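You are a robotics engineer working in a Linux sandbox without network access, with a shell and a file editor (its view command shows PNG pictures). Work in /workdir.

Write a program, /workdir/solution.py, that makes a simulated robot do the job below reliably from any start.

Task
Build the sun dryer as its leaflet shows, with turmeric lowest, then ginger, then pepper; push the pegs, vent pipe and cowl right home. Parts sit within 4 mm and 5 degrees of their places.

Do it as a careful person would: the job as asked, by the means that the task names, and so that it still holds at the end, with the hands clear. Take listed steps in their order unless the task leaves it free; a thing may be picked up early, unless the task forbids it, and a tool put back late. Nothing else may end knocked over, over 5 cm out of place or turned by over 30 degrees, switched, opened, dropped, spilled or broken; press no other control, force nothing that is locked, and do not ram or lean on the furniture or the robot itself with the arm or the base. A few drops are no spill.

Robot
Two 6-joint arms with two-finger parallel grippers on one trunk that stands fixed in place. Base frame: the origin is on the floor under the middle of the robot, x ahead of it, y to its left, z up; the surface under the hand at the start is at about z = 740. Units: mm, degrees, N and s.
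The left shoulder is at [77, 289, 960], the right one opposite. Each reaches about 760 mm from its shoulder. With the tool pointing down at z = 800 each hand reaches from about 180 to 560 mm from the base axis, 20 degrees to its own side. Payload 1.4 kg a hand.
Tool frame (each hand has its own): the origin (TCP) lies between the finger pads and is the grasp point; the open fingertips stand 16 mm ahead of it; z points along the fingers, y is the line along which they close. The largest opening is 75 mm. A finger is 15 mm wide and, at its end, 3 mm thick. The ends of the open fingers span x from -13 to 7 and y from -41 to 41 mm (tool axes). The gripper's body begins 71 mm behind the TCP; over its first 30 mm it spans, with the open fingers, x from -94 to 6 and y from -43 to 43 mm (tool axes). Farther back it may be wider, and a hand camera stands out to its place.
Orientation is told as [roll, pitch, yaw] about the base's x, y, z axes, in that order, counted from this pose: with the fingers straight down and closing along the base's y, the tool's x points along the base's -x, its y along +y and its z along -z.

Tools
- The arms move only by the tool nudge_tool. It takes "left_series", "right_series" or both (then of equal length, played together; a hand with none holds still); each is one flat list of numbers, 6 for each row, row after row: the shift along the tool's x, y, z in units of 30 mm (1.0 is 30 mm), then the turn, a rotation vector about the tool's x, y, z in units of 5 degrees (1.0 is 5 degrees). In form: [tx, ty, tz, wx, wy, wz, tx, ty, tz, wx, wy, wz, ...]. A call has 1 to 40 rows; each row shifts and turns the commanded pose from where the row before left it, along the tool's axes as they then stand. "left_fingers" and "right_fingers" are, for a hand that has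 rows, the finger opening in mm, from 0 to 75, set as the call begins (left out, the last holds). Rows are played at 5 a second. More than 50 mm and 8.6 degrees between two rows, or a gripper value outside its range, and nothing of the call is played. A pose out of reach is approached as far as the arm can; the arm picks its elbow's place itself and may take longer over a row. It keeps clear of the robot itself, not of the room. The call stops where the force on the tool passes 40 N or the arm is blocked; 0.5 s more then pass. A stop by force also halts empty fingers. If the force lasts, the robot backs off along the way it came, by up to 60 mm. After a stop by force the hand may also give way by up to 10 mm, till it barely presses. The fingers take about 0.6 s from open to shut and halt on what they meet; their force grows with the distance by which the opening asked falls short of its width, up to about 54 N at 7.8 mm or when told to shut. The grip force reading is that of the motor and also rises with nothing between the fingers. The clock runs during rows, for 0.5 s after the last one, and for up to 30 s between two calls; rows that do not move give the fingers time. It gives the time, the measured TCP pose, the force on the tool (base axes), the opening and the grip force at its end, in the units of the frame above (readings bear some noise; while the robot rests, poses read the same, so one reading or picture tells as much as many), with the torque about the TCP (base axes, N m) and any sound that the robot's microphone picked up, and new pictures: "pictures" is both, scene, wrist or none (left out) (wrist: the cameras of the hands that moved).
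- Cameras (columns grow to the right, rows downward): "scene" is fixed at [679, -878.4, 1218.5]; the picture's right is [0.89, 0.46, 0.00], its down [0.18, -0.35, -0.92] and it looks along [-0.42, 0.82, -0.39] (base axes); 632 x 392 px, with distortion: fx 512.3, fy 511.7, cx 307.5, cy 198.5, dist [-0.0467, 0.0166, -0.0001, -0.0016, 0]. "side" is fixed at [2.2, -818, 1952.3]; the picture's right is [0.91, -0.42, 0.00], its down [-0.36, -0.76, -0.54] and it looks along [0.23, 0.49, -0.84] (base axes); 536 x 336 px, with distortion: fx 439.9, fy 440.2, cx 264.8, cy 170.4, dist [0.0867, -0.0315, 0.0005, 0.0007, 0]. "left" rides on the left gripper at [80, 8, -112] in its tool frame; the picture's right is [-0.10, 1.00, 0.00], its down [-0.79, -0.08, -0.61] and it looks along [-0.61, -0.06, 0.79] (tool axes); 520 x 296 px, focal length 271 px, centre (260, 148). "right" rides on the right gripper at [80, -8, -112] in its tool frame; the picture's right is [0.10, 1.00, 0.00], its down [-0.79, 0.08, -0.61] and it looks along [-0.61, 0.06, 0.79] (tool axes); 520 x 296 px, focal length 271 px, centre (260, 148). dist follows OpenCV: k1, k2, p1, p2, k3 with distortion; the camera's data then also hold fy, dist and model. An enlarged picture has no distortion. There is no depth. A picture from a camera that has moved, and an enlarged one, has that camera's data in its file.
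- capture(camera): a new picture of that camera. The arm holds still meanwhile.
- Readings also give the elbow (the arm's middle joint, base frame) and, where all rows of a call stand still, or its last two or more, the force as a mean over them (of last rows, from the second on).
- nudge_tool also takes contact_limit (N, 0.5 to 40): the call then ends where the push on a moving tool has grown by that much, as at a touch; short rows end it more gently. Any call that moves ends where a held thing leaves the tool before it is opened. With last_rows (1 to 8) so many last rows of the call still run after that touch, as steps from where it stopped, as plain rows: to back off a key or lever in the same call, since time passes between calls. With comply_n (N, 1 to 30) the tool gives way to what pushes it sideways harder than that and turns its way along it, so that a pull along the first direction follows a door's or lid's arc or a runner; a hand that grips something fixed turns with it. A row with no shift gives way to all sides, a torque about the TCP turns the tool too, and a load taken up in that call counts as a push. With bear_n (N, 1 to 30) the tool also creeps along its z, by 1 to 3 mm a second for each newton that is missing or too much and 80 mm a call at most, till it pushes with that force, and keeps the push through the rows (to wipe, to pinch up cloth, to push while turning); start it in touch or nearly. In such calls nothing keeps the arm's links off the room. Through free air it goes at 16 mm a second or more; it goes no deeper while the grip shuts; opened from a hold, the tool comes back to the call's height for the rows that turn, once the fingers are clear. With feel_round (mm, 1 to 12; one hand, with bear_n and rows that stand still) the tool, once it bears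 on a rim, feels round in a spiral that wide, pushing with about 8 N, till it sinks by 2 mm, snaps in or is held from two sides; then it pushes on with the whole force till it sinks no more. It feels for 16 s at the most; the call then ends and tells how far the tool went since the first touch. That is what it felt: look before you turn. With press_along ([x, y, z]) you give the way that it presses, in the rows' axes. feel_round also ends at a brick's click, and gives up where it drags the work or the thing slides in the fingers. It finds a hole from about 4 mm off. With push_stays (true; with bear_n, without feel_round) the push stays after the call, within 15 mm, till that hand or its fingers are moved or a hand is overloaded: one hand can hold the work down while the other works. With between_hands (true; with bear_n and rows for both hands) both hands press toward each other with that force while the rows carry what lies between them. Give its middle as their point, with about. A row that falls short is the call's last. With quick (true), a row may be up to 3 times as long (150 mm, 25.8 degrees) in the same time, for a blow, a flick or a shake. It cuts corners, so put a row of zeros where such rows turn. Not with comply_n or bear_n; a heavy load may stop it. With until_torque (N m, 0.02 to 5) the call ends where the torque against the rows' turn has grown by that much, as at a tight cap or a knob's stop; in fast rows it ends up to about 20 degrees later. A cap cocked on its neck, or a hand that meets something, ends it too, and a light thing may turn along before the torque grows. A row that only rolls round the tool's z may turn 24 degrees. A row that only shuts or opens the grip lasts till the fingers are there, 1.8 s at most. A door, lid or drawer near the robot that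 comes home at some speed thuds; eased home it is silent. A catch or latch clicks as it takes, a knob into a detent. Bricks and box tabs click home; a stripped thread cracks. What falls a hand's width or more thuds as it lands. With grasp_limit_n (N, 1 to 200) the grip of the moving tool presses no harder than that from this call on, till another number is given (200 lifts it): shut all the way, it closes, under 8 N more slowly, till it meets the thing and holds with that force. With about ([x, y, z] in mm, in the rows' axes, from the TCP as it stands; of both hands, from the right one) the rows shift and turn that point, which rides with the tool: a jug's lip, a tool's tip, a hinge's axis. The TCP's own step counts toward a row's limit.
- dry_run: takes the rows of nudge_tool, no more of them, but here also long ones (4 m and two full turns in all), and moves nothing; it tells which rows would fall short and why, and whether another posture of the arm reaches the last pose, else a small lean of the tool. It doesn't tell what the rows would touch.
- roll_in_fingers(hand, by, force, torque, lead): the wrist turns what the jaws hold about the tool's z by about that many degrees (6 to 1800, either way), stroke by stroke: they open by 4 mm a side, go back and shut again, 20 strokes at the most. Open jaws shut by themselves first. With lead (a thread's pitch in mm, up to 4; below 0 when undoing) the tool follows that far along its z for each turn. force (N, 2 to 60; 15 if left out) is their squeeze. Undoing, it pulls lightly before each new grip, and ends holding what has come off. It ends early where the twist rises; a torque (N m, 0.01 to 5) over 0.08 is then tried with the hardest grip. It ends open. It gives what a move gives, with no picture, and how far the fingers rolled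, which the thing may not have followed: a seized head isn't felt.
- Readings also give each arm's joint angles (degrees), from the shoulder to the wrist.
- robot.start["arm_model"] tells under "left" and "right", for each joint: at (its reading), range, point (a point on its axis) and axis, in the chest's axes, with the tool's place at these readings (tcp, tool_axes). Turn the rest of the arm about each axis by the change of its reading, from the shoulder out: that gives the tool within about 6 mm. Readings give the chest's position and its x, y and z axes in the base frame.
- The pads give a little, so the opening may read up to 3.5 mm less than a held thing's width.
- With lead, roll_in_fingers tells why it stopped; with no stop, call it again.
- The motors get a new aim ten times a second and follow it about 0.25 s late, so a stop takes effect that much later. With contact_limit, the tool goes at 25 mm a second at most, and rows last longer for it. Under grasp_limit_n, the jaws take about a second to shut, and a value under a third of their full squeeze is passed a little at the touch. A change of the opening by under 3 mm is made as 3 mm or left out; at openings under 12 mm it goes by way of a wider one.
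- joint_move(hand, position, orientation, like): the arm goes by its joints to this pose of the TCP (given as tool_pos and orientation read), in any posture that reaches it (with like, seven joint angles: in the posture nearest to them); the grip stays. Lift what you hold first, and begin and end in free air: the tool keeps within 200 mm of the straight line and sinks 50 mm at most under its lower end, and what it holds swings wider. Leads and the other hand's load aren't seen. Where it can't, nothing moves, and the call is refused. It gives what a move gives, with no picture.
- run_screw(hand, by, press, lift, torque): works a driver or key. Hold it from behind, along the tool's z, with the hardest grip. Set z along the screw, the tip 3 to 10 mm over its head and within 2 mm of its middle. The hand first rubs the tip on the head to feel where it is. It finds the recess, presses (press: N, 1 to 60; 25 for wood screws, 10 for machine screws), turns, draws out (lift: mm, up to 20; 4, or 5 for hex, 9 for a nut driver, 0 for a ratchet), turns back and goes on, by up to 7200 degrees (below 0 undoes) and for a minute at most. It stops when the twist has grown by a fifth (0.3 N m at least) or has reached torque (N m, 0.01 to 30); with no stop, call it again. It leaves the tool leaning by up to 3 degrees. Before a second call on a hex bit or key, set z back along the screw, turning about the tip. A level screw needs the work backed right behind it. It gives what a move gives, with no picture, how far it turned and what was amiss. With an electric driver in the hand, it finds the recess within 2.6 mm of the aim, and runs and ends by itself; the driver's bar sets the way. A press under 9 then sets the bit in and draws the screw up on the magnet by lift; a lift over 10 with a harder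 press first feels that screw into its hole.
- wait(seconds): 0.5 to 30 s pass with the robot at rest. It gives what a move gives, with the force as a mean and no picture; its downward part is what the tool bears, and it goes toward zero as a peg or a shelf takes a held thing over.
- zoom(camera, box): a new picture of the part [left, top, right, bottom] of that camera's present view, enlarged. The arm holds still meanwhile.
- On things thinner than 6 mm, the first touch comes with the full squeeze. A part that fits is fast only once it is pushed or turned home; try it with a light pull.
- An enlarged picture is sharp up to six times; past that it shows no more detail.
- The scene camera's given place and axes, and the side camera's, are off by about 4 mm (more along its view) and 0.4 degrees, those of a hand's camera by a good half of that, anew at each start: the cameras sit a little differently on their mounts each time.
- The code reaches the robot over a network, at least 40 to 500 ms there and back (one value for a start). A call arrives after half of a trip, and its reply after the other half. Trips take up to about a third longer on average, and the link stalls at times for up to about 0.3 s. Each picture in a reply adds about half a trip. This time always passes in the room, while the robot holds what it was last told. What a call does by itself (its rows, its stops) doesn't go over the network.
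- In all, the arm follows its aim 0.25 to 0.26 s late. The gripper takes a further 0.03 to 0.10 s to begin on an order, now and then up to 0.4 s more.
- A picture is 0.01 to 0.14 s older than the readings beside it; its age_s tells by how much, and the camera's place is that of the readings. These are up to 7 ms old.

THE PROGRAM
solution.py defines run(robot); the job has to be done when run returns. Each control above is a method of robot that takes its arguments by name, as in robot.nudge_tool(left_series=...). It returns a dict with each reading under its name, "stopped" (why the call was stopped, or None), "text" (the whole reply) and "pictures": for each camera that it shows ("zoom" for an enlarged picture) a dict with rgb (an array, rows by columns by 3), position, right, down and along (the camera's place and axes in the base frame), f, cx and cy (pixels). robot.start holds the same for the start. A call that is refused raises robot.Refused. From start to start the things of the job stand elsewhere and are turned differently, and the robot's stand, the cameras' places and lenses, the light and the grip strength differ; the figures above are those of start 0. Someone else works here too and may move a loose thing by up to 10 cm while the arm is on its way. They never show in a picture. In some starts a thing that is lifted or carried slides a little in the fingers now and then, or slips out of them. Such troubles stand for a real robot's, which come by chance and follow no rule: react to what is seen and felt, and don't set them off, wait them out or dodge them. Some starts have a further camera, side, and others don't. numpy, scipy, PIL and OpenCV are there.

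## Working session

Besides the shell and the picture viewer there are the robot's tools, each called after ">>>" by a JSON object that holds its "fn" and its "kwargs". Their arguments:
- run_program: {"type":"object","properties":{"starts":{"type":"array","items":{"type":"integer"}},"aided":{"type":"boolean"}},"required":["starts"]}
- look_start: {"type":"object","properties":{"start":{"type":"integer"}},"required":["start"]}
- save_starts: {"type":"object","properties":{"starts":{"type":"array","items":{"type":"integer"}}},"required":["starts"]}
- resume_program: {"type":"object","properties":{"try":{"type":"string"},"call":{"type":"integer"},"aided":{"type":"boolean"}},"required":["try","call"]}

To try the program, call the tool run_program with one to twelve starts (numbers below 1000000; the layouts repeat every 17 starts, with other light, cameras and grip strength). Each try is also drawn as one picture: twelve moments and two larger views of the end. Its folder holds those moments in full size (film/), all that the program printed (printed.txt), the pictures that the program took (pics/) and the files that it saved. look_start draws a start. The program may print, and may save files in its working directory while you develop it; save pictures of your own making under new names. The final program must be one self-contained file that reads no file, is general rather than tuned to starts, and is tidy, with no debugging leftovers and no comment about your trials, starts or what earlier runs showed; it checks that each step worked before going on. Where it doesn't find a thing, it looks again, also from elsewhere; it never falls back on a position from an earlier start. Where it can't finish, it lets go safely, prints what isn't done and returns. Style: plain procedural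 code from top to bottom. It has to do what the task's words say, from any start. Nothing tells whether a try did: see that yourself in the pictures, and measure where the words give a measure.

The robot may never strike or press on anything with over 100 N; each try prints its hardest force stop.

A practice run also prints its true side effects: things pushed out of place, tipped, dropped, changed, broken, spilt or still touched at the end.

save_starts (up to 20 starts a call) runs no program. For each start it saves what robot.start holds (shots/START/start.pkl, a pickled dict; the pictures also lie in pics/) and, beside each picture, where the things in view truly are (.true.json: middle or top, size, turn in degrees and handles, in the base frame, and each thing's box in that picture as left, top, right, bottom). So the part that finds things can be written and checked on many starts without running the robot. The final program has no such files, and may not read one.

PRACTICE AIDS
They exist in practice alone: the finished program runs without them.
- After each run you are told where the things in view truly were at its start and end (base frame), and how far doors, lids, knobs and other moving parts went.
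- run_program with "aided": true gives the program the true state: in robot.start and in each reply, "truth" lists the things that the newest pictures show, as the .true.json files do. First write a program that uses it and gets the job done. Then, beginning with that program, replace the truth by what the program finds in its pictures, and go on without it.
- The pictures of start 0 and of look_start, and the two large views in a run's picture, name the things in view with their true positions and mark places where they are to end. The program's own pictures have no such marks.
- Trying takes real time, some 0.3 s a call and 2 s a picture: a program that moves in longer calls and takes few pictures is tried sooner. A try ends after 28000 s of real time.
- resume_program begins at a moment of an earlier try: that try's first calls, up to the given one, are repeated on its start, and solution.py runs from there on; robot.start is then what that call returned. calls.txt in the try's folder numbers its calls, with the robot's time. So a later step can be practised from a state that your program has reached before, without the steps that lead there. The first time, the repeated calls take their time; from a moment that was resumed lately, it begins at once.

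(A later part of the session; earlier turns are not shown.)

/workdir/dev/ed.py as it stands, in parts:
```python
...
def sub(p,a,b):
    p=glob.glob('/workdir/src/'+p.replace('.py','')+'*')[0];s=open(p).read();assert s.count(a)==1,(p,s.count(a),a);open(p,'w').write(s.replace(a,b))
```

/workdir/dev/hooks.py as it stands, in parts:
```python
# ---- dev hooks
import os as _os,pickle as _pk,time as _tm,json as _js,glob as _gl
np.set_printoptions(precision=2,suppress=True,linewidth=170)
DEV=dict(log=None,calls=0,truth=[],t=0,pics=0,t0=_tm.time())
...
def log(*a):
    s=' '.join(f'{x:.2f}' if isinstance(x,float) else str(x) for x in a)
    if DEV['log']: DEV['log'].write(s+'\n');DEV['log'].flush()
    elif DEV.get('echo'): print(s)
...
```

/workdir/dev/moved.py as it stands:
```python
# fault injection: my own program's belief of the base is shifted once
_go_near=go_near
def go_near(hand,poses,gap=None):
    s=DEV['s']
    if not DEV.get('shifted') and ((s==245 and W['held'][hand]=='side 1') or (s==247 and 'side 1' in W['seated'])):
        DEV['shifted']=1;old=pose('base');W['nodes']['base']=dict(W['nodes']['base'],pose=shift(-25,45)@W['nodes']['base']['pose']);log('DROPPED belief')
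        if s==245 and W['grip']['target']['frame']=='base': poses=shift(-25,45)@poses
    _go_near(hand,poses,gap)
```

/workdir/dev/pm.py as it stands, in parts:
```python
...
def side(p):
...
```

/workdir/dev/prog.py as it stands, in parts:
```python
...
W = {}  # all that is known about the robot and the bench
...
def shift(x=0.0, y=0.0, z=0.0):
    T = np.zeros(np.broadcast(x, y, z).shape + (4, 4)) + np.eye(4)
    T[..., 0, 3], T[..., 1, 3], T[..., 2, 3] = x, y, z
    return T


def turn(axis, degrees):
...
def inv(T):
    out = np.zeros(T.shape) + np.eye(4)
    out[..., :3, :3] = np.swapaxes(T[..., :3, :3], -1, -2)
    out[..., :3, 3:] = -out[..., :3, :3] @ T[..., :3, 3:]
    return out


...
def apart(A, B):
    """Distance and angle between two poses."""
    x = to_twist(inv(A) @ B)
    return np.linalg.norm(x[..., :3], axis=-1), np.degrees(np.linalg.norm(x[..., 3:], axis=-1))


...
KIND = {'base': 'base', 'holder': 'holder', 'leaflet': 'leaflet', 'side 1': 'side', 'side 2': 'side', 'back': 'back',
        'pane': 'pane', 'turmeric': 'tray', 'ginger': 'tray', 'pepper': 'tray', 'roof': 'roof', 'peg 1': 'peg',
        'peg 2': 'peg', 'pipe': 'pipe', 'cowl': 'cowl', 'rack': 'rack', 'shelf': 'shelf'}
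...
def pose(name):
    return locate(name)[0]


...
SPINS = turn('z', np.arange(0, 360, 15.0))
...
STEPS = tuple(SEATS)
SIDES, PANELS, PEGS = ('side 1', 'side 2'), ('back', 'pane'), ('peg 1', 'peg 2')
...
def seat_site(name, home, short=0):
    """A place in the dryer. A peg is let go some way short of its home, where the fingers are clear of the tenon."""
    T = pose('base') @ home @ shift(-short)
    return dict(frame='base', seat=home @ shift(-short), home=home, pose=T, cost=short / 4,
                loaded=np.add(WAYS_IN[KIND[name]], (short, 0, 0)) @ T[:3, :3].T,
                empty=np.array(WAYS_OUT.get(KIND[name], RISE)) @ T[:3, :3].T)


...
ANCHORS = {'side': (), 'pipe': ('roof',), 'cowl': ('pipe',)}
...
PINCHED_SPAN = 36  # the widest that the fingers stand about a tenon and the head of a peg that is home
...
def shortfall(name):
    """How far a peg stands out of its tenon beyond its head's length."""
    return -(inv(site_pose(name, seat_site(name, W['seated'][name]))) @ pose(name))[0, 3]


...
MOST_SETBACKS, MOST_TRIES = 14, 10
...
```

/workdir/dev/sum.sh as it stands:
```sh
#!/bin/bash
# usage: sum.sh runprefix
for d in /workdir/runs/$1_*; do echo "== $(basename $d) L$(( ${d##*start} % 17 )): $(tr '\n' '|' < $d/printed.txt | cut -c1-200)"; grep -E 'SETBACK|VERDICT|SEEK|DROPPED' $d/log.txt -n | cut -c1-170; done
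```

```bash
cd /workdir/dev; cat ed.py; cat ../build.py; cat > /tmp/e.py <<'E'
import sys; sys.path.insert(0,'/workdir/dev')
from ed import sub
sub('60_plan',"""ALIKE = {'side': np.eye(4)[None], 'back': SPINS[::12], 'pane': SPINS[::12], 'tray': SPINS[::12], 'roof': SPINS[::12],
         'peg': turn('x', np.arange(0, 360, 90.0)), 'pipe': SPINS, 'cowl': SPINS}  # turns that leave a part as it was
""","""# The turns that leave a thing as it was.
ALIKE = {'side': SPINS[:1], 'holder': SPINS[:1], 'peg': turn('x', np.arange(0, 360, 90.0)), 'pipe': SPINS, 'cowl': SPINS,
         **dict.fromkeys(('base', 'back', 'pane', 'tray', 'roof'), SPINS[::12])}
""")
sub('80_skills',"""def site_pose(name, site):
    \"\"\"Where a thing has to go at a site; in the dryer, that goes by where the parts that take it really are.\"\"\"
    if site['frame'] != 'base':
        return (pose(site['frame']) if site['frame'] else np.eye(4)) @ site['seat']
    anchors, base = ANCHORS.get(KIND[name], SIDES), pose('base')
    if name in PEGS:
        anchors = [min(SIDES, key=lambda side: apart(W['seated'][side], site['seat'])[0])]
    if not anchors:
        return base @ site['seat']
    real""","""def anchored(seat, anchors):
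    \"\"\"The pose of a seat in the dryer, going by where some of its parts really are.\"\"\"
    real""")
sub('80_skills',"""    return base @ shift(*(real - ideal).mean(0)) @ turn('z', skew) @ site['seat']
""","""    return pose('base') @ shift(*(real - ideal).mean(0)) @ turn('z', skew) @ seat


def site_pose(name, site):
    \"\"\"Where a thing has to go at a site.\"\"\"
    if site['frame'] != 'base' or name in SIDES:
        return (pose(site['frame']) if site['frame'] else np.eye(4)) @ site['seat']
    if name in PEGS:
        return anchored(site['seat'], [min(SIDES, key=lambda side: apart(W['seated'][side], site['seat'])[0])])
    return anchored(site['seat'], ANCHORS.get(name, SIDES))
""")
sub('80_skills',"ANCHORS = {'side': (), 'pipe'","ANCHORS = {'pipe'")
sub('80_skills',"""    \"\"\"How far a peg stands out of its tenon beyond its head's length.\"\"\"
    return -(inv(site_pose(name, seat_site(name, W['seated'][name]))) @ pose(name))[0, 3]
""","""    \"\"\"How far a peg stands out of its tenon beyond its head's length, going by the side or by the roof that holds the side.\"\"\"
    seat = W['seated'][name]
    return min(-(inv(T) @ pose(name))[0, 3] for T in (site_pose(name, seat_site(name, seat)), anchored(seat, ['roof'])))
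""")
sub('80_skills',"""    if span < PINCHED_SPAN and shortfall(name) < 2:
""","""    if span < PINCHED_SPAN and shortfall(name) < (2 if short > 4 else 2.8):
""")
sub('80_skills',"or shortfall(name) > 2.5:","or shortfall(name) > 2.8:")
sub('90_job',"""    while len(W['done']) < len(STEPS):
        name = next(name for name in STEPS if name not in W['done'])
        if W['tries'][name] >= MOST_TRIES:
""","""    while steps_left():
        name = steps_left()[0]
        if W['tries'][name] >= MOST_TRIES:
""")
sub('90_job',"""def build():
""","""def steps_left():
    \"\"\"The parts still to be worked on. One that is in the dryer but can't be got to sit better doesn't hold up the rest.\"\"\"
    return [name for name in STEPS if name not in W['done'] and (W['tries'][name] < MOST_TRIES or name not in W['seated'])]


def build():
""")
sub('90_job',"""        except Setback as problem:
            log('SETBACK', name, problem)  # DEV
""","""        except TROUBLES as problem:
            log('SETBACK', name, problem, '' if isinstance(problem, Setback) else 'CRASH ' + _tb.format_exc())  # DEV
""")
sub('90_job',"""        except Setback as problem:
            print('Stopped:', problem)
""","""        except TROUBLES as problem:
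            log('SETBACK last', problem, '' if isinstance(problem, Setback) else 'CRASH ' + _tb.format_exc())  # DEV
            print('Stopped:', problem)
""")
sub('90_job',"""MOST_SETBACKS, MOST_TRIES = 14, 10
""","""MOST_SETBACKS, MOST_TRIES = 14, 10
TROUBLES = (Setback, ValueError, LookupError, ArithmeticError, cv2.error)  # a fit or plan that breaks down is a setback too
""")
E
python3 /tmp/e.py; sed -i 's/^import os as _os,/import traceback as _tb,os as _os,/' hooks.py; cd ..; python3 build.py; python3 -c "
import numpy as np; print(np.linalg.LinAlgError.__mro__, np.__version__)"; cat src/50_finding.py
```

```text
import glob
def sub(p,a,b):
    p=glob.glob('/workdir/src/'+p.replace('.py','')+'*')[0];s=open(p).read();assert s.count(a)==1,(p,s.count(a),a);open(p,'w').write(s.replace(a,b))
import glob,sys
def source(dev=True):
    s='\n\n'.join(open(f).read().rstrip('\n')+'\n' for f in sorted(glob.glob('/workdir/src/*.py')))
    if not dev: return ''.join(l for l in s.splitlines(True) if not l.rstrip().endswith('# DEV'))
    return s+'\n\n'+open('/workdir/dev/hooks.py').read()
if __name__=='__main__':
    s=source();open('/workdir/dev/prog.py','w').write(s)
    if len(sys.argv)>1:
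        open('/workdir/solution.py','w').write(source(False) if sys.argv[1]=='final' else s+'\n\n'+open(sys.argv[1]).read())
(<class 'numpy.linalg.LinAlgError'>, <class 'ValueError'>, <class 'Exception'>, <class 'BaseException'>, <class 'object'>) 2.3.5
# ---------------------------------------------------------------- finding things on the bench

MAP_CORNER, MAP_SIZE = np.array([130.0, -660.0]), np.array([690, 1320])  # the part of the bench that is searched
POOR_MATCH, FAIR_MATCH, SURE_MATCH = 0.35, 0.55, 0.72
# How materials look against the bare bench (lightness, red over blue, red over green, roughness), and the spread.
SHADES = {'table': ((-0.03, 0, 0, 0.03), (0.2, 0.06, 0.04, 0.25)), 'paper': ((0, 0.05, 0.04, 0), (0.35, 0.08, 0.05, 1)),
          'slate': ((-0.62, -0.04, 0.01, 0), (0.25, 0.06, 0.04, 1)), 'black': ((-1, 0, 0.02, 0), (0.35, 0.09, 0.05, 1)),
          'pine': ((-0.25, 0.36, 0.15, 0), (0.55, 0.12, 0.05, 1)), 'teak': ((-0.55, 0.56, 0.31, 0), (0.45, 0.18, 0.08, 1)),
          'peg': ((-0.62, 0.18, 0.18, 0), (0.3, 0.12, 0.09, 1)), 'metal': ((-0.1, -0.01, 0.01, 0.22), (0.45, 0.06, 0.04, 0.1))}
NO_CLUE = 0.2  # the likeness that speaks neither for nor against a thing
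FLIPS = np.concatenate([turn(axis, [90, 180, 270]) for axis in 'xyz'])
SPICES = {'turmeric': (-0.38, 0.45, 0.27), 'ginger': (-0.26, 0.2, 0.07), 'pepper': (-0.64, 0.02, 0)}


def revisit(picture):
    """Puts the arms' states back to what they were for a picture."""
    for hand in HANDS:
        set_state(hand, picture['state'][hand])


def open_pixels(picture, leave_out):
    """Where a picture shows the map's part of the bench and nothing that is known, and those points of the bench."""
    revisit(picture)
    scene, small = stage(picture['camera'], leave_out), np.array(picture['size']) // 4
    rays = rays_through(picture, (np.indices(small).T.reshape(-1, 2) + 0.5) * picture['size'] / small - 0.5)
    eye = inv(scene['to_camera'])
    points = rays * ((eye[2, 3] - TABLE) / np.maximum(-rays @ eye[2, :3], 1e-3))[:, None]
    hidden = np.isfinite(cast(scene['solids'], rays, 0, False)[0]) | behind_balls(points, scene['balls'])
    shown = cv2.erode((~hidden & (rays @ eye[2, :3] < -0.1)).reshape(small[::-1]).astype(np.uint8), np.ones((3, 3)))
    return shown > 0, apply(eye, points).reshape(*small[::-1], 3)


def shades(picture, shown, points):
    """Each pixel's colour against that of the bare bench, whose shading is fitted as a smooth surface."""
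    colours = layer(picture, 'log') @ np.array([[0.33, 1, 1], [0.34, 0, -1], [0.33, -1, 0]], np.float32)
    small = cv2.resize(colours, shown.shape[::-1], interpolation=cv2.INTER_AREA)
    u, v = np.meshgrid(np.linspace(-1, 1, shown.shape[1]), np.linspace(-1, 1, shown.shape[0]))
    terms = np.dstack([np.ones_like(u), u, v, u * u, u * v, v * v])
    bench = shown & (np.abs(points[..., 0] - 410) < 220) & (np.abs(points[..., 1]) < 560)
    if bench.sum() < 100:
        return None
    values, basis = small[bench], terms[bench]
    pale = values[values[:, 0] - values[:, 1] >= np.median(values[:, 0] - values[:, 1])]
    fit = np.outer(np.eye(6)[0], np.median(pale, 0))
    for _ in range(4):
        weights = np.exp(-0.5 * (((values - basis @ fit) / (0.12, 0.04, 0.03)) ** 2).sum(1))
        fit = np.linalg.solve((basis.T * weights) @ basis + np.diag([1e-6] + [3] * 5), (basis.T * weights) @ values)
    colours -= cv2.resize((terms @ fit).astype(np.float32), picture['size'])
    light = colours[..., 0]
    roughness = np.sqrt(np.maximum(cv2.blur(light ** 2, (7, 7)) - cv2.blur(light, (7, 7)) ** 2, 0))
    return np.dstack([colours, np.minimum(roughness, 0.3)])


def likeness(colours, material):
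    mean, deviation = np.array(SHADES[material], np.float32)
    return np.exp(-0.5 * np.square((colours - mean) / deviation) @ np.ones(4, np.float32))


def bench_views(pictures, leave_out=()):
    """For each picture, how much its pixels look like each material, where it counts, and its camera's matrix."""
    views = []
    for picture in pictures:
        shown, points = open_pixels(picture, leave_out)
        if picture.get('shades') is None:
            picture['shades'] = shades(picture, shown, points)
        if picture['shades'] is not None:
            K = np.array([[picture['f'], 0, picture['cx'] - 0.5], [0, picture['f'], picture['cy'] - 0.5], [0, 0, 1]])
            views.append(dict(shades=picture['shades'], matrix=K @ inv(pose(picture['eye']))[:3],
                              shown=cv2.resize(shown.astype(np.float32), picture['size'])))
    return views


def material_map(views, material, height, cell, unseen=0.1):
    """How much each cell of the bench's map looks like a material at a height, from 0 to 1, in the views that show it."""
    rows, columns = (MAP_SIZE // cell).tolist()
    cells = np.array([[0, cell, MAP_CORNER[0]], [cell, 0, MAP_CORNER[1]], [0, 0, TABLE + height], [0, 0, 1]])
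    total = np.zeros((rows, columns, 2), np.float32) + np.float32((0.5 * unseen, 0.5))
    for view in views:
        if material not in view:
            view[material] = np.dstack([likeness(view['shades'], material) * view['shown'], view['shown']])
        total += cv2.warpPerspective(view[material], view['matrix'] @ cells, (columns, rows),
                                     flags=cv2.INTER_LINEAR | cv2.WARP_INVERSE_MAP)
    return total[..., 0] / total[..., 1]


def stencils(model, rest, cell):
    """What a resting thing shows from above, with the bench around it: for each material, a mask for each height."""
    side = 3 * (2 * int((np.linalg.norm(apply(rest, model['corners'])[:, :2], axis=1).max() + 12) / cell) + 3)
    points = (np.indices((side, side)).reshape(2, -1).T - (side - 1) / 2) * cell / 3
    depth, material, _ = cast([(model, shift(z=5000) @ turn('x', 180) @ rest)],
                              np.column_stack([points * (1, -1) / 5000, np.ones(len(points))]))
    bare = np.isinf(depth)
    level = np.round((5000 - np.minimum(depth, 5000)) / (4 * cell)) * 4 * cell
    away = cv2.distanceTransform(bare.reshape(side, side).astype(np.uint8), cv2.DIST_L2, 3).ravel() * cell / 3
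    areas = {name: (away > 2) & (away < 12) if name == 'table' else material == MATERIALS.index(name) for name in SHADES}
    return {name: {height: np.float32((area & (level == height)).reshape(side // 3, 3, -1, 3).sum((1, 3)) / area.sum())
                   for height in np.unique(level[area])} for name, area in areas.items() if area.sum() > 0.02 * (~bare).sum()}


def candidates(views, kind, rest, count):
    """The poses on the bench where the views' colours best suit a thing, with their scores."""
    model = MODELS[kind]
    cell, step = (6, 6) if model['radius'] > 100 else (3, 6) if model['radius'] > 50 else (2, 15)
    layers = [[(material_map(views, material, height, cell), mask) for height, mask in masks.items()]
              for material, masks in stencils(model, rest, cell).items()]
    side, best, yaws = len(layers[0][0][1]), np.zeros(MAP_SIZE // cell), np.zeros(MAP_SIZE // cell)
    for yaw in range(0, (1, 360, 180)[model['turns']] if abs(rest[2, 2]) > 0.99 else 360, step):
        spin = cv2.getRotationMatrix2D(((side - 1) / 2,) * 2, yaw, 1)
        shares = [sum(cv2.filter2D(image, -1, cv2.warpAffine(mask, spin, (side, side))) for image, mask in parts) for parts in layers]
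        score = np.prod(shares, 0)
        yaws[score > best] = yaw
        best = np.maximum(best, score)
    found = []
    for _ in range(count):
        at = np.unravel_index(best.argmax(), best.shape)
        found.append((shift(*(MAP_CORNER + cell * np.array(at)), TABLE) @ turn('z', yaws[at]) @ rest, best[at] ** (1 / len(layers))))
        cv2.circle(best, (int(at[1]), int(at[0])), int(12 / cell) + 3, 0, -1)
    return found


def study_stored(pictures, name):
    """Fits a thing to earlier pictures in turn. Gives its mean match, counted down where few of them show it."""
    matches = []
    for picture in pictures:
        revisit(picture)
        matches += [fit['match'] for fit in study(picture, [name])]
    return np.sum(sorted(matches)[-3:]) / (min(len(matches), 3) + 0.25)


def by_sight(pictures, name):
    """The pictures that show a thing, those with the most of it first; and how much of its edges they show."""
    worths = []
    for picture in pictures:
        revisit(picture)
        samples = edge_samples(picture, model_of(name), relative(name, picture['eye'])[0], stage(picture['camera'], [name]), 100)
        worths.append(samples['weight'].sum())
    return [pictures[k] for k in np.argsort(worths)[::-1] if worths[k] > 4], sum(worths)


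def resting_places(pictures, name):
    """Poses on the bench where a thing may rest, the likeliest first, each with its covariance."""
    views, model, places = bench_views(pictures), model_of(name), []
    for T, _ in sorted([found for rest in REST_POSES[KIND[name]] for found in candidates(views, KIND[name], rest, 6)],
                       key=lambda found: -found[1]):
        flipped = model['turns'] == 2 and T[:3, 0] @ pose(name)[:3, 0] < 0
        places.append([(like, level_spread(name, like, 3 + model['radius'] / 12, 6))
                       for like in lookalikes(name, T @ turn('z', 180 * flipped))])
    return places


def colour_clue(picture, material):
    """How much each pixel speaks for a material and not for a known thing, and how far away the known things are."""
    revisit(picture)
    scene, small = stage(picture['camera']), np.array(picture['size']) // 2
    rays = rays_through(picture, (np.indices(small).T.reshape(-1, 2) + 0.5) * picture['size'] / small - 0.5)
    depth, known, _ = cast(scene['solids'], rays)
    depth = np.where(behind_balls(rays * 2000, scene['balls']), 0, np.minimum(depth, 2000))
    depth, known = [cv2.resize(np.float32(values.reshape(small[::-1])), picture['size'], interpolation=cv2.INTER_NEAREST)
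                    for values in (depth, known)]
    rival = np.max([likeness(picture['shades'], other) * cv2.dilate(np.uint8(known == MATERIALS.index(other)), np.ones((5, 5)))
                    for other in SHADES if other != 'table'], 0)
    odds = np.log((likeness(picture['shades'], material) + 0.08) / (np.maximum(rival, NO_CLUE) + 0.08))
    return dict(picture=picture, to_camera=scene['to_camera'], odds=odds, depth=cv2.erode(depth, np.ones((3, 3))))


def skin(model, count):
    """Points spread evenly over those faces of a model that are of its main material, from its middle; and their normals."""
    grid, views = (np.arange(3000)[:, None] * (0.7549, 0.5698) % 1 * 2 - 1) * model['radius'], []
    rays = np.column_stack([grid / 5000, np.ones(len(grid))])
    for view in np.concatenate([turn('x', [0, 90, 180, 270]), turn('y', [90, 270])]):
        depth, material, normal = cast([(model, shift(z=5000) @ view @ shift(*-model['middle']))], rays)
        points = rays * np.minimum(depth, 1e4)[:, None] - (0, 0, 5000)
        views.append(np.column_stack([points @ view[:3, :3], normal @ view[:3, :3], material]))
    found = np.stack(views, 1).reshape(-1, 7)
    return np.hsplit(found[found[:, 6] == model['materials'][0]][:count, :6], 2)


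def coverage(clues, poses, points, normals, mm):
    """For each pose of a skin, how much it covers of what speaks for it, with the clues blurred by some mm."""
    total = np.minimum(apply(poses, points)[..., 2].min(1) - TABLE, 0) / 30
    for clue in clues:
        T = clue['to_camera'] @ poses
        seen, blur = apply(T, points), 0.5 + mm * clue['picture']['f'] / max(np.median(T[:, 2, 3]), 150)
        facing = -((normals @ np.swapaxes(T[:, :3, :3], 1, 2)) * seen).sum(2) / np.linalg.norm(seen, axis=2)
        values = sample(np.dstack([cv2.GaussianBlur(clue['odds'], (0, 0), blur), clue['depth']]), project(clue['picture'], seen))
        total += (values[..., 0] * np.maximum(facing, 0) * (seen[..., 2] < values[..., 1] + 3)).mean(1)
    return total


def fallen_places(pictures, name, last):
    """Poses of any kind, about the last one known, that cover a thing's colour in the pictures; each with its covariance."""
    model, count, found = model_of(name), 3000, []
    middle, (points, normals) = apply(last, model['middle'])[0], skin(model, 160)
    clues = [colour_clue(picture, model['solids'][0][0]) for picture in pictures[:18] if picture.get('shades') is not None]
    for lean in (0.15, 0.5, 0.5, 2, 2, 2, 2):
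        poses = from_twist(np.column_stack([middle + RNG.normal(0, 35 + 20 * lean, (count, 3)), RNG.normal(0, lean, (count, 3))]))
        poses[:, :3, :3] = poses[:, :3, :3] @ last[:3, :3]
        heights = RNG.random(count) ** 2 * max(apply(last, model['corners'])[:, 2].min() - TABLE, 35)
        poses[:, 2, 3] += TABLE + heights - apply(poses, points)[..., 2].min(1)
        for mm in np.geomspace(25, 1.5, 18):
            scores = coverage(clues, poses, points, normals, mm / 5)
            best = poses[np.argsort(-scores)[:40]]
            steps = RNG.normal(0, mm, (400, 6)) * np.repeat([0.8, 1.4 / model['radius']], 3) * RNG.random((400, 1))
            parents = np.concatenate([best[(40 * RNG.random(400 - 10 * len(FLIPS)) ** 2).astype(int)], *[best[0] @ FLIPS] * 10])
            poses = np.concatenate([best, parents @ from_twist(steps)])
        upside_down = name in PANELS and poses[0, 2, 2] < 0
        found.append((scores.max(), poses[0] @ turn('x', 180 * upside_down) @ shift(*-model['middle'])))
        log('   fallen', lean, scores.max(), tw(poses[0]))  # DEV
    for _, T in sorted(found, key=lambda place: -place[0])[:3]:
        yield [(like, without_spin(name, spread(3, 200 / model['radius']))) for like in lookalikes(name, T)]


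def find(name, pictures, guesses=()):
    """Searches stored pictures for a thing: at guessed poses, at rest on the bench or, if it was lost, in any pose.

    Tells whether it was found."""
    lost = name in W['nodes']
    if not lost:
        put(name, None, np.eye(4), np.eye(6))
    now, before, results = dict(state=dict(W['state'])), (W['x'], W['P'], W['nodes'][name]), []
    places = resting_places(pictures, name)
    places[0] += [(T, without_spin(name, spread(1.5, 1.2))) for T in [*guesses, *[pose(name)] * lost]]
    for likes in itertools.chain(places, fallen_places(pictures, name, pose(name)) if lost else ()):
        for T, cov in likes:
            W['x'], W['P'] = before[0].copy(), before[1].copy()
            put(name, None, T, cov)
            shown, worth = by_sight(pictures, name)
            match = study_stored(shown[:4], name)
            results.append((match + 0.1 * np.log(worth + 1), match, W['x'], W['P'], W['nodes'][name], shown[4:]))
            log('   candidate', name, tw(pose(name)), match, worth)  # DEV
        W['x'], W['P'], W['nodes'][name] = before
        if max(result[1] for result in results) > SURE_MATCH:
            break
    results = [result for result in results if result[1] > GOOD_MATCH]
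    if results:
        _, _, W['x'], W['P'], W['nodes'][name], others = max(results, key=lambda result: result[0])
        study_stored(others, name)
        W['things'].append(name)
    elif not lost:
        del W['nodes'][name]
    revisit(now)
    return bool(results)


def name_trays(pictures, names):
    """Tells trays that have just been found apart by the colour of their contents."""
    now, colours = dict(state=dict(W['state'])), {name: [np.zeros(4)] for name in names}
    inside = np.array([(x, y, 5.0) for x in range(-45, 46, 6) for y in range(-27, 28, 6)])
    for picture, name in itertools.product([picture for picture in pictures if picture.get('shades') is not None], names):
        revisit(picture)
        scene, points = stage(picture['camera'], [name]), apply(relative(name, picture['eye'])[0], inside)
        uv = project(picture, points)
        shown = within(picture, uv, 2) & (points[:, 2] > 20) & in_sight(points, scene['solids'], scene['balls'])
        colours[name] += list(sample(picture['shades'], uv[None])[0, shown])
    revisit(now)
    log('   trays', {name: np.mean(colours[name], 0) for name in names})  # DEV
    order = min(itertools.permutations(names), key=lambda order: sum(
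        np.square((np.mean(colours[seen], 0)[:3] - SPICES[name]) * (1, 2, 3)).sum() for name, seen in zip(names, order)))
    W['nodes'].update(zip(names, [W['nodes'][seen] for seen in order]))


def note_bench(pictures):
    """Notes the outline of the bare bench, and boxes around what stands on it and is no part of the job."""
    now, views = dict(state=dict(W['state'])), bench_views(pictures)
    revisit(now)
    bare = cv2.erode(np.uint8(material_map(views, 'table', 0, 3) > 0.6), np.ones((5, 5)))
    corners = cv2.convexHull(cv2.findNonZero(bare))
    W['bench'] = ConvexHull(MAP_CORNER + 3 * corners[:, 0, ::-1]).equations
    strange, W['unseen'] = cv2.erode(cv2.fillConvexPoly(np.zeros_like(bare), corners, 1), np.ones((21, 21)), borderValue=0), []
    for low, high in ((0, 35), (45, 120)):
        strange = cv2.morphologyEx(strange & (material_map(views, 'table', low, 3, 1.0) < 0.45), cv2.MORPH_OPEN, np.ones((4, 4)))
        for column, row, columns, rows, _ in cv2.connectedComponentsWithStats(strange)[2][1:]:
            (x0, y0), (x1, y1) = MAP_CORNER + 3 * np.array([(row - 1, column - 1), (row + rows, column + columns)])
            W['unseen'].append((x0, x1, y0, y1, 0, TABLE + high, 0))
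```

```bash
cd /workdir; python3 build.py dev/moved.py; df -h /workdir | tail -1; du -sh runs
```

```text
/dev/vda        252G   22G   60G  27% /
21G	runs
```

>>> {"fn": "run_program", "kwargs": {"starts": [245,247,272,273,274,275], "aided": true}}

```text
start 245: the program ran to its end; ended at 1110 s after 762 calls; force stops 0; side effects: none; picture: runs/046_start245/film.png
truly, at the start (base frame, mm): slate dryer base middle [474.0, -126.0, 760.0], turned 167.0 degrees; dryer side middle [511.0, -311.0, 832.0], turned -72.0 degrees; dryer side middle [526.0, -359.0, 832.0], turned 108.0 degrees; black back panel middle [545.0, -421.0, 814.0], turned 18.0 degrees; turmeric tray middle [284.0, 105.0, 749.0], turned -85.0 degrees; ginger tray middle [419.0, 106.0, 749.0], turned -81.0 degrees; pepper tray middle [397.0, 346.0, 749.0], turned 38.0 degrees; framed front pane middle [560.0, -469.0, 814.0], turned 18.0 degrees; glazed dryer roof middle [293.0, -420.0, 754.0], turned -94.0 degrees; roof peg middle [294.0, -54.0, 747.0], turned -147.0 degrees; roof peg middle [234.0, -209.0, 747.0], turned -96.0 degrees; black vent pipe middle [567.0, 45.0, 754.0], turned 13.0 degrees; vent cowl middle [538.0, 123.0, 754.0], turned -55.0 degrees; red handwheel middle [310.0, 475.0, 748.0], turned -90.0 degrees; wing nut middle [315.0, 565.0, 749.0], turned -120.0 degrees; press beam middle [400.0, 545.0, 750.0], turned -90.0 degrees
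truly, at the end (base frame, mm): slate dryer base middle [474.0, -126.0, 760.0], turned 167.0 degrees; dryer side middle [548.0, -142.0, 840.0], turned 167.0 degrees; dryer side middle [401.0, -109.0, 840.0], turned -13.0 degrees; black back panel middle [462.0, -182.0, 822.0], turned -12.0 degrees; turmeric tray middle [475.0, -126.0, 863.0], turned -13.0 degrees; ginger tray middle [474.0, -124.0, 799.0], turned -13.0 degrees; pepper tray middle [474.0, -125.0, 831.0], turned -13.0 degrees; framed front pane middle [488.0, -69.0, 822.0], turned -13.0 degrees; glazed dryer roof middle [475.0, -125.0, 899.0], turned -13.0 degrees; roof peg middle [556.0, -143.0, 904.0], turned 168.0 degrees; roof peg middle [393.0, -107.0, 904.0], turned -13.0 degrees; black vent pipe middle [475.0, -125.0, 926.0], turned -88.0 degrees; vent cowl middle [475.0, -125.0, 958.0], turned -83.0 degrees; red handwheel middle [310.0, 475.0, 748.0], turned -90.0 degrees; press spindle middle [495.0, 495.0, 785.0], turned -90.0 degrees; wing nut middle [315.0, 565.0, 749.0], turned -120.0 degrees
The dryer is built.
setbacks 1 cpu 63

start 247: the program ran to its end; ended at 1667 s after 845 calls; force stops 0; side effects: none; picture: runs/046_start247/film.png
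truly, at the start (base frame, mm): slate dryer base middle [396.0, -150.0, 760.0], turned -87.0 degrees; dryer side middle [479.0, -348.0, 832.0], turned -92.0 degrees; dryer side middle [478.0, -398.0, 832.0], turned 88.0 degrees; black back panel middle [476.0, -463.0, 814.0], turned -2.0 degrees; turmeric tray middle [236.0, 67.0, 749.0], turned -98.0 degrees; ginger tray middle [375.0, 67.0, 749.0], turned -81.0 degrees; pepper tray middle [475.0, 318.0, 749.0], turned -84.0 degrees; framed front pane middle [474.0, -513.0, 814.0], turned -2.0 degrees; glazed dryer roof middle [293.0, -449.0, 754.0], turned 87.0 degrees; roof peg middle [267.0, -105.0, 747.0], turned -77.0 degrees; roof peg middle [262.0, -203.0, 747.0], turned 15.0 degrees; black vent pipe middle [515.0, 35.0, 754.0], turned 88.0 degrees; vent cowl middle [410.0, 193.0, 754.0], turned -112.0 degrees; panel holder middle [477.0, -428.0, 756.0], turned -92.0 degrees
truly, at the end (base frame, mm): slate dryer base middle [396.0, -150.0, 760.0], turned -87.0 degrees; dryer side middle [401.0, -225.0, 840.0], turned 93.0 degrees; dryer side middle [392.0, -75.0, 840.0], turned -87.0 degrees; black back panel middle [455.0, -147.0, 822.0], turned 93.0 degrees; turmeric tray middle [396.0, -150.0, 799.0], turned 93.0 degrees; ginger tray middle [397.0, -150.0, 831.0], turned -87.0 degrees; pepper tray middle [396.0, -151.0, 863.0], turned 93.0 degrees; framed front pane middle [339.0, -154.0, 822.0], turned 93.0 degrees; glazed dryer roof middle [397.0, -150.0, 899.0], turned -86.0 degrees; roof peg middle [401.0, -233.0, 904.0], turned 93.0 degrees; roof peg middle [187.0, -150.0, 747.0], turned 45.0 degrees; black vent pipe middle [515.0, 35.0, 754.0], turned 88.0 degrees; vent cowl middle [410.0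, 193.0, 754.0], turned -112.0 degrees; press spindle middle [445.0, 495.0, 785.0], turned -90.0 degrees; brass column middle [445.0, 555.0, 792.0], turned -90.0 degrees; red handwheel middle [260.0, 475.0, 748.0], turned -90.0 degrees
Stopped: the peg 2 did not come to sit in its place
Not done: peg 2, pipe, cowl
setbacks 11 cpu 150

start 272: the program ran to its end; ended at 2241 s after 1221 calls; force stops 0; side effects: none; picture: runs/046_start272/film.png
truly, at the start (base frame, mm): slate dryer base middle [401.0, -89.0, 760.0], turned -98.0 degrees; dryer side middle [540.0, -285.0, 832.0], turned -101.0 degrees; dryer side middle [530.0, -334.0, 832.0], turned 79.0 degrees; black back panel middle [518.0, -398.0, 814.0], turned -11.0 degrees; turmeric tray middle [212.0, 137.0, 749.0], turned -102.0 degrees; ginger tray middle [360.0, 134.0, 749.0], turned -81.0 degrees; pepper tray middle [348.0, 360.0, 749.0], turned -43.0 degrees; framed front pane middle [509.0, -447.0, 814.0], turned -11.0 degrees; glazed dryer roof middle [281.0, -374.0, 754.0], turned -64.0 degrees; roof peg middle [216.0, -66.0, 747.0], turned 131.0 degrees; roof peg middle [183.0, -1.0, 747.0], turned -157.0 degrees; black vent pipe middle [563.0, 43.0, 754.0], turned -92.0 degrees; vent cowl middle [476.0, 101.0, 754.0], turned -147.0 degrees; panel holder middle [525.0, -363.0, 756.0], turned -101.0 degrees
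truly, at the end (base frame, mm): slate dryer base middle [401.0, -89.0, 760.0], turned -98.0 degrees; dryer side middle [411.0, -15.0, 840.0], turned -98.0 degrees; dryer side middle [391.0, -163.0, 840.0], turned 83.0 degrees; black back panel middle [459.0, -97.0, 822.0], turned 82.0 degrees; turmeric tray middle [402.0, -89.0, 799.0], turned 82.0 degrees; ginger tray middle [401.0, -88.0, 831.0], turned -97.0 degrees; pepper tray middle [401.0, -88.0, 863.0], turned -97.0 degrees; framed front pane middle [344.0, -82.0, 822.0], turned 82.0 degrees; glazed dryer roof middle [401.0, -88.0, 899.0], turned -97.0 degrees; roof peg middle [412.0, -5.0, 904.0], turned -97.0 degrees; roof peg middle [390.0, -171.0, 904.0], turned 81.0 degrees; black vent pipe middle [401.0, -88.0, 926.0], turned 143.0 degrees; vent cowl middle [401.0, -88.0, 958.0], turned -124.0 degrees; press spindle middle [445.0, 545.0, 785.0], turned -90.0 degrees; red handwheel middle [260.0, 525.0, 748.0], turned -90.0 degrees; brass column middle [445.0, 605.0, 792.0], turned -90.0 degrees
Not done: peg 2
setbacks 9 cpu 171

start 273: the program ran to its end; ended at 955 s after 705 calls; force stops 0; side effects: none; picture: runs/046_start273/film.png
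truly, at the start (base frame, mm): slate dryer base middle [485.0, -80.0, 760.0], turned 69.0 degrees; dryer side middle [609.0, -291.0, 832.0], turned -112.0 degrees; dryer side middle [590.0, -338.0, 832.0], turned 68.0 degrees; black back panel middle [566.0, -398.0, 814.0], turned -22.0 degrees; turmeric tray middle [337.0, 176.0, 749.0], turned 162.0 degrees; ginger tray middle [501.0, 157.0, 749.0], turned -86.0 degrees; pepper tray middle [385.0, 371.0, 749.0], turned 82.0 degrees; framed front pane middle [547.0, -444.0, 814.0], turned -22.0 degrees; glazed dryer roof middle [356.0, -403.0, 754.0], turned -97.0 degrees; roof peg middle [291.0, 32.0, 747.0], turned 11.0 degrees; roof peg middle [318.0, -119.0, 747.0], turned -176.0 degrees; black vent pipe middle [617.0, 193.0, 754.0], turned -61.0 degrees; vent cowl middle [601.0, 283.0, 754.0], turned -101.0 degrees; panel holder middle [579.0, -365.0, 756.0], turned -112.0 degrees
truly, at the end (base frame, mm): slate dryer base middle [485.0, -80.0, 760.0], turned 69.0 degrees; dryer side middle [511.0, -10.0, 840.0], turned -111.0 degrees; dryer side middle [459.0, -150.0, 840.0], turned 69.0 degrees; black back panel middle [540.0, -100.0, 822.0], turned 69.0 degrees; turmeric tray middle [485.0, -81.0, 799.0], turned 69.0 degrees; ginger tray middle [485.0, -80.0, 831.0], turned -111.0 degrees; pepper tray middle [485.0, -80.0, 863.0], turned -111.0 degrees; framed front pane middle [431.0, -59.0, 822.0], turned 69.0 degrees; glazed dryer roof middle [485.0, -79.0, 899.0], turned -111.0 degrees; roof peg middle [455.0, -157.0, 904.0], turned 68.0 degrees; roof peg middle [514.0, -1.0, 904.0], turned -111.0 degrees; black vent pipe middle [485.0, -79.0, 926.0], turned -171.0 degrees; vent cowl middle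 [485.0, -79.0, 958.0], turned -137.0 degrees; red handwheel middle [360.0, 525.0, 748.0], turned -90.0 degrees; wing nut middle [365.0, 615.0, 749.0], turned -120.0 degrees; press spindle middle [545.0, 545.0, 785.0], turned -90.0 degrees
The dryer is built.
setbacks 0 cpu 49

start 274: the program ran to its end; ended at 1104 s after 674 calls; force stops 0; side effects: none; picture: runs/046_start274/film.png
truly, at the start (base frame, mm): slate dryer base middle [447.0, 26.0, 760.0], turned -93.0 degrees; dryer side middle [508.0, -221.0, 832.0], turned -97.0 degrees; dryer side middle [502.0, -270.0, 832.0], turned 83.0 degrees; black back panel middle [494.0, -335.0, 814.0], turned -7.0 degrees; turmeric tray middle [254.0, 191.0, 749.0], turned -92.0 degrees; ginger tray middle [404.0, 273.0, 749.0], turned -66.0 degrees; pepper tray middle [488.0, 483.0, 749.0], turned 107.0 degrees; framed front pane middle [487.0, -385.0, 814.0], turned -7.0 degrees; glazed dryer roof middle [302.0, -246.0, 754.0], turned -87.0 degrees; roof peg middle [309.0, 57.0, 747.0], turned -73.0 degrees; roof peg middle [313.0, -101.0, 747.0], turned 173.0 degrees; black vent pipe middle [541.0, 249.0, 754.0], turned 5.0 degrees; vent cowl middle [571.0, 352.0, 754.0], turned -89.0 degrees; panel holder middle [498.0, -300.0, 756.0], turned -97.0 degrees; sun dryer leaflet middle [752.0, 165.0, 873.0], turned -94.0 degrees
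truly, at the end (base frame, mm): slate dryer base middle [447.0, 26.0, 760.0], turned -93.0 degrees; dryer side middle [451.0, 101.0, 840.0], turned -93.0 degrees; dryer side middle [444.0, -49.0, 840.0], turned 88.0 degrees; black back panel middle [506.0, 23.0, 822.0], turned 87.0 degrees; turmeric tray middle [449.0, 26.0, 799.0], turned 87.0 degrees; ginger tray middle [447.0, 27.0, 831.0], turned -93.0 degrees; pepper tray middle [447.0, 26.0, 863.0], turned 87.0 degrees; framed front pane middle [390.0, 28.0, 822.0], turned 87.0 degrees; glazed dryer roof middle [447.0, 26.0, 899.0], turned -93.0 degrees; roof peg middle [451.0, 110.0, 904.0], turned -93.0 degrees; roof peg middle [444.0, -57.0, 904.0], turned 88.0 degrees; black vent pipe middle [447.0, 26.0, 926.0], turned -153.0 degrees; vent cowl middle [447.0, 26.0, 958.0], turned -122.0 degrees; press spindle middle [495.0, 645.0, 785.0], turned -90.0 degrees; panel holder middle [498.0, -300.0, 756.0], turned -97.0 degrees
The dryer is built.
setbacks 0 cpu 49

start 275: the program ran to its end; ended at 1027 s after 703 calls; force stops 0; side effects: none; picture: runs/046_start275/film.png
truly, at the start (base frame, mm): slate dryer base middle [453.0, -126.0, 760.0], turned 0.0 degrees; dryer side middle [553.0, -325.0, 832.0], turned -92.0 degrees; dryer side middle [551.0, -375.0, 832.0], turned 88.0 degrees; black back panel middle [549.0, -440.0, 814.0], turned -2.0 degrees; turmeric tray middle [259.0, 39.0, 749.0], turned -89.0 degrees; ginger tray middle [429.0, 110.0, 749.0], turned -89.0 degrees; pepper tray middle [384.0, 272.0, 749.0], turned 12.0 degrees; framed front pane middle [547.0, -490.0, 814.0], turned -2.0 degrees; glazed dryer roof middle [320.0, -436.0, 754.0], turned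 -95.0 degrees; roof peg middle [278.0, -70.0, 747.0], turned -161.0 degrees; roof peg middle [304.0, -257.0, 747.0], turned 142.0 degrees; black vent pipe middle [528.0, 105.0, 754.0], turned 70.0 degrees; vent cowl middle [589.0, 261.0, 754.0], turned -1.0 degrees; panel holder middle [550.0, -405.0, 756.0], turned -92.0 degrees
truly, at the end (base frame, mm): slate dryer base middle [453.0, -126.0, 760.0], turned 0.0 degrees; dryer side middle [528.0, -126.0, 840.0], turned 180.0 degrees; dryer side middle [378.0, -126.0, 840.0], turned 0.0 degrees; black back panel middle [452.0, -183.0, 822.0], turned 0.0 degrees; turmeric tray middle [452.0, -125.0, 799.0], turned 0.0 degrees; ginger tray middle [452.0, -126.0, 831.0], turned -180.0 degrees; pepper tray middle [453.0, -126.0, 863.0], turned 0.0 degrees; framed front pane middle [452.0, -67.0, 822.0], turned 0.0 degrees; glazed dryer roof middle [453.0, -126.0, 899.0], turned 0.0 degrees; roof peg middle [369.0, -126.0, 904.0], turned 0.0 degrees; roof peg middle [536.0, -125.0, 904.0], turned -180.0 degrees; black vent pipe middle [453.0, -126.0, 926.0], turned 88.0 degrees; vent cowl middle [453.0, -126.0, 958.0], turned -46.0 degrees; red handwheel middle [310.0, 475.0, 748.0], turned -90.0 degrees; wing nut middle [315.0, 565.0, 749.0], turned -120.0 degrees; press spindle middle [495.0, 495.0, 785.0], turned -90.0 degrees
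The dryer is built.
setbacks 0 cpu 48
```

```bash
cd /workdir; dev/sum.sh 046; grep -n "trays\|candidate turm\|candidate ginger\|candidate pepper\|ODD" runs/046_start245/log.txt | cut -c1-260
```

```text
== 046_start245 L7: The dryer is built.|setbacks 1 cpu 63|
479:DROPPED belief
538:SETBACK side 1 the base was not where it had been seen 
3136:VERDICT side 1:0.7 side 2:0.5 back:0.8 turmeric:64.0 ginger:32.1 pepper:32.0 pane:1.3 roof:1.2 peg 1:1.3 peg 2:1.7 pipe:1.1 cowl:1.1
== 046_start247 L9: Stopped: the peg 2 did not come to sit in its place|Not done: peg 2, pipe, cowl|setbacks 11 cpu 150|
346:DROPPED belief
377:SETBACK side 2 the base was not where it had been seen 
2009:SETBACK peg 2 the peg 2 was not where it had been seen 
2151:  SEEK turmeric [([396.0, -150.0, 799.0], 93.0, 0, [790.0, 808.0])]
2284:  SEEK peg 2 [([401.0, -233.0, 904.0], 93.0, 0, [897.0, 911.0]), ([187.0, -150.0, 747.0], 45.0, 0, [740.0, 754.0])]
2309:SETBACK peg 2 no grasp was found that serves both where it lies and where it goes 
2447:  SEEK turmeric [([396.0, -150.0, 799.0], 93.0, 0, [790.0, 808.0])]
2544:SETBACK peg 2 no grasp was found that serves both where it lies and where it goes 
2770:SETBACK peg 2 no grasp was found that serves both where it lies and where it goes 
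2893:SETBACK peg 2 no grasp was found that serves both where it lies and where it goes 
3012:SETBACK peg 2 no grasp was found that serves both where it lies and where it goes 
3156:  SEEK ginger [([397.0, -150.0, 831.0], -87.0, 0, [822.0, 840.0])]
3244:SETBACK peg 2 no grasp was found that serves both where it lies and where it goes 
3369:SETBACK peg 2 no grasp was found that serves both where it lies and where it goes 
3488:SETBACK peg 2 no grasp was found that serves both where it lies and where it goes 
3610:SETBACK peg 2 no grasp was found that serves both where it lies and where it goes 
3611:SETBACK last the peg 2 did not come to sit in its place 
3613:VERDICT side 1:1.2 side 2:0.1 back:1.2 turmeric:0.1 ginger:1.1 pepper:1.0 pane:1.4 roof:1.2 peg 1:1.2 peg 2:270.6 pipe:279.3 cowl:399.2
== 046_start272 L0: Not done: peg 2|setbacks 9 cpu 171|
1113:SETBACK ginger the ginger was not where it had been seen 
1249:  SEEK ginger [([372.0, 189.0, 749.0], -81.0, 0, [740.0, 758.0])]
2202:SETBACK peg 2 no clear way was found 
2454:SETBACK peg 2 no clear way was found 
2661:  SEEK turmeric [([402.0, -89.0, 799.0], 82.0, 0, [790.0, 808.0])]
2805:SETBACK peg 2 no clear way was found 
3008:  SEEK turmeric [([402.0, -89.0, 799.0], 82.0, 0, [790.0, 808.0])]
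3138:SETBACK peg 2 the peg 2 was not where it had been seen 
3309:  SEEK peg 2 [([412.0, -6.0, 904.0], -98.0, 0, [897.0, 911.0]), ([180.0, 2.0, 747.0], -158.0, 0, [740.0, 754.0])]
3385:SETBACK peg 2 no clear way was found 
3637:SETBACK peg 2 no clear way was found 
3970:SETBACK peg 2 the peg 2 was not where it had been seen 
4142:  SEEK peg 2 [([412.0, -7.0, 904.0], -99.0, 0, [897.0, 911.0]), ([179.0, 2.0, 747.0], -157.0, 0, [740.0, 754.0])]
4209:SETBACK peg 2 the peg 2 was not where it had been seen 
4984:VERDICT side 1:0.6 side 2:0.6 back:0.8 turmeric:1.1 ginger:1.1 pepper:1.1 pane:0.7 roof:1.2 peg 1:2.6 peg 2:0.3 pipe:1.2 cowl:1.3
== 046_start273 L1: The dryer is built.|setbacks 0 cpu 49|
2767:VERDICT side 1:0.6 side 2:1.0 back:1.2 turmeric:1.1 ginger:0.3 pepper:0.4 pane:0.4 roof:0.8 peg 1:0.5 peg 2:1.8 pipe:0.8 cowl:0.9
== 046_start274 L2: The dryer is built.|setbacks 0 cpu 49|
2657:VERDICT side 1:0.5 side 2:1.1 back:1.3 turmeric:2.1 ginger:0.8 pepper:0.5 pane:1.6 roof:0.6 peg 1:1.4 peg 2:2.0 pipe:0.7 cowl:0.8
== 046_start275 L3: The dryer is built.|setbacks 0 cpu 48|
2650:VERDICT side 1:0.5 side 2:1.0 back:0.8 turmeric:1.2 ginger:0.8 pepper:0.5 pane:1.4 roof:0.7 peg 1:1.7 peg 2:1.7 pipe:0.8 cowl:1.0
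108:   candidate turmeric [517.   534.   740.     0.     0.    90.01] 0.29 670.82
113:   candidate turmeric [415.3  105.22 739.93   0.     0.01 -81.14] 0.88 1266.28
129:   candidate ginger [517.   534.   740.     0.     0.    90.01] 0.30 686.26
134:   candidate ginger [393.11 346.52 739.97   0.01   0.    38.18] 0.88 965.13
144:   candidate pepper [517.   534.   740.     0.     0.    90.01] 0.31 672.74
149:   candidate pepper [517.   582.   740.     0.     0.    90.01] 0.29 582.99
154:   candidate pepper [517.   558.   740.     0.     0.    90.01] 0.29 627.23
159:   candidate pepper [538. 513. 740.   0.   0.   0.] 0.20 707.56
164:   candidate pepper [517.   510.   740.     0.     0.    90.01] 0.27 736.38
169:   candidate pepper [517.   657.   740.     0.     0.    90.01] 0.23 433.35
253:   trays {'turmeric': array([-0.16,  0.17,  0.05,  0.16]), 'ginger': array([-0.63,  0.03, -0.  ,  0.12])}
344:   candidate pepper [517.   534.   740.     0.     0.    90.01] 0.29 1316.18
349:   candidate pepper [514.   555.   740.     0.     0.    90.01] 0.29 1220.08
354:   candidate pepper [517.   579.   740.     0.     0.    90.01] 0.29 1148.88
359:   candidate pepper [538. 513. 740.   0.   0.   0.] 0.21 1371.09
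364:   candidate pepper [517.   510.   740.     0.     0.    90.01] 0.29 1422.97
369:   candidate pepper [277.31 104.32 739.96   0.06   0.03 -85.31] 0.89 1851.64
410:   trays {'pepper': array([-0.35,  0.5 ,  0.29,  0.11])}
524:  ODD base [0.13 0.13]
763:   trays {}
```

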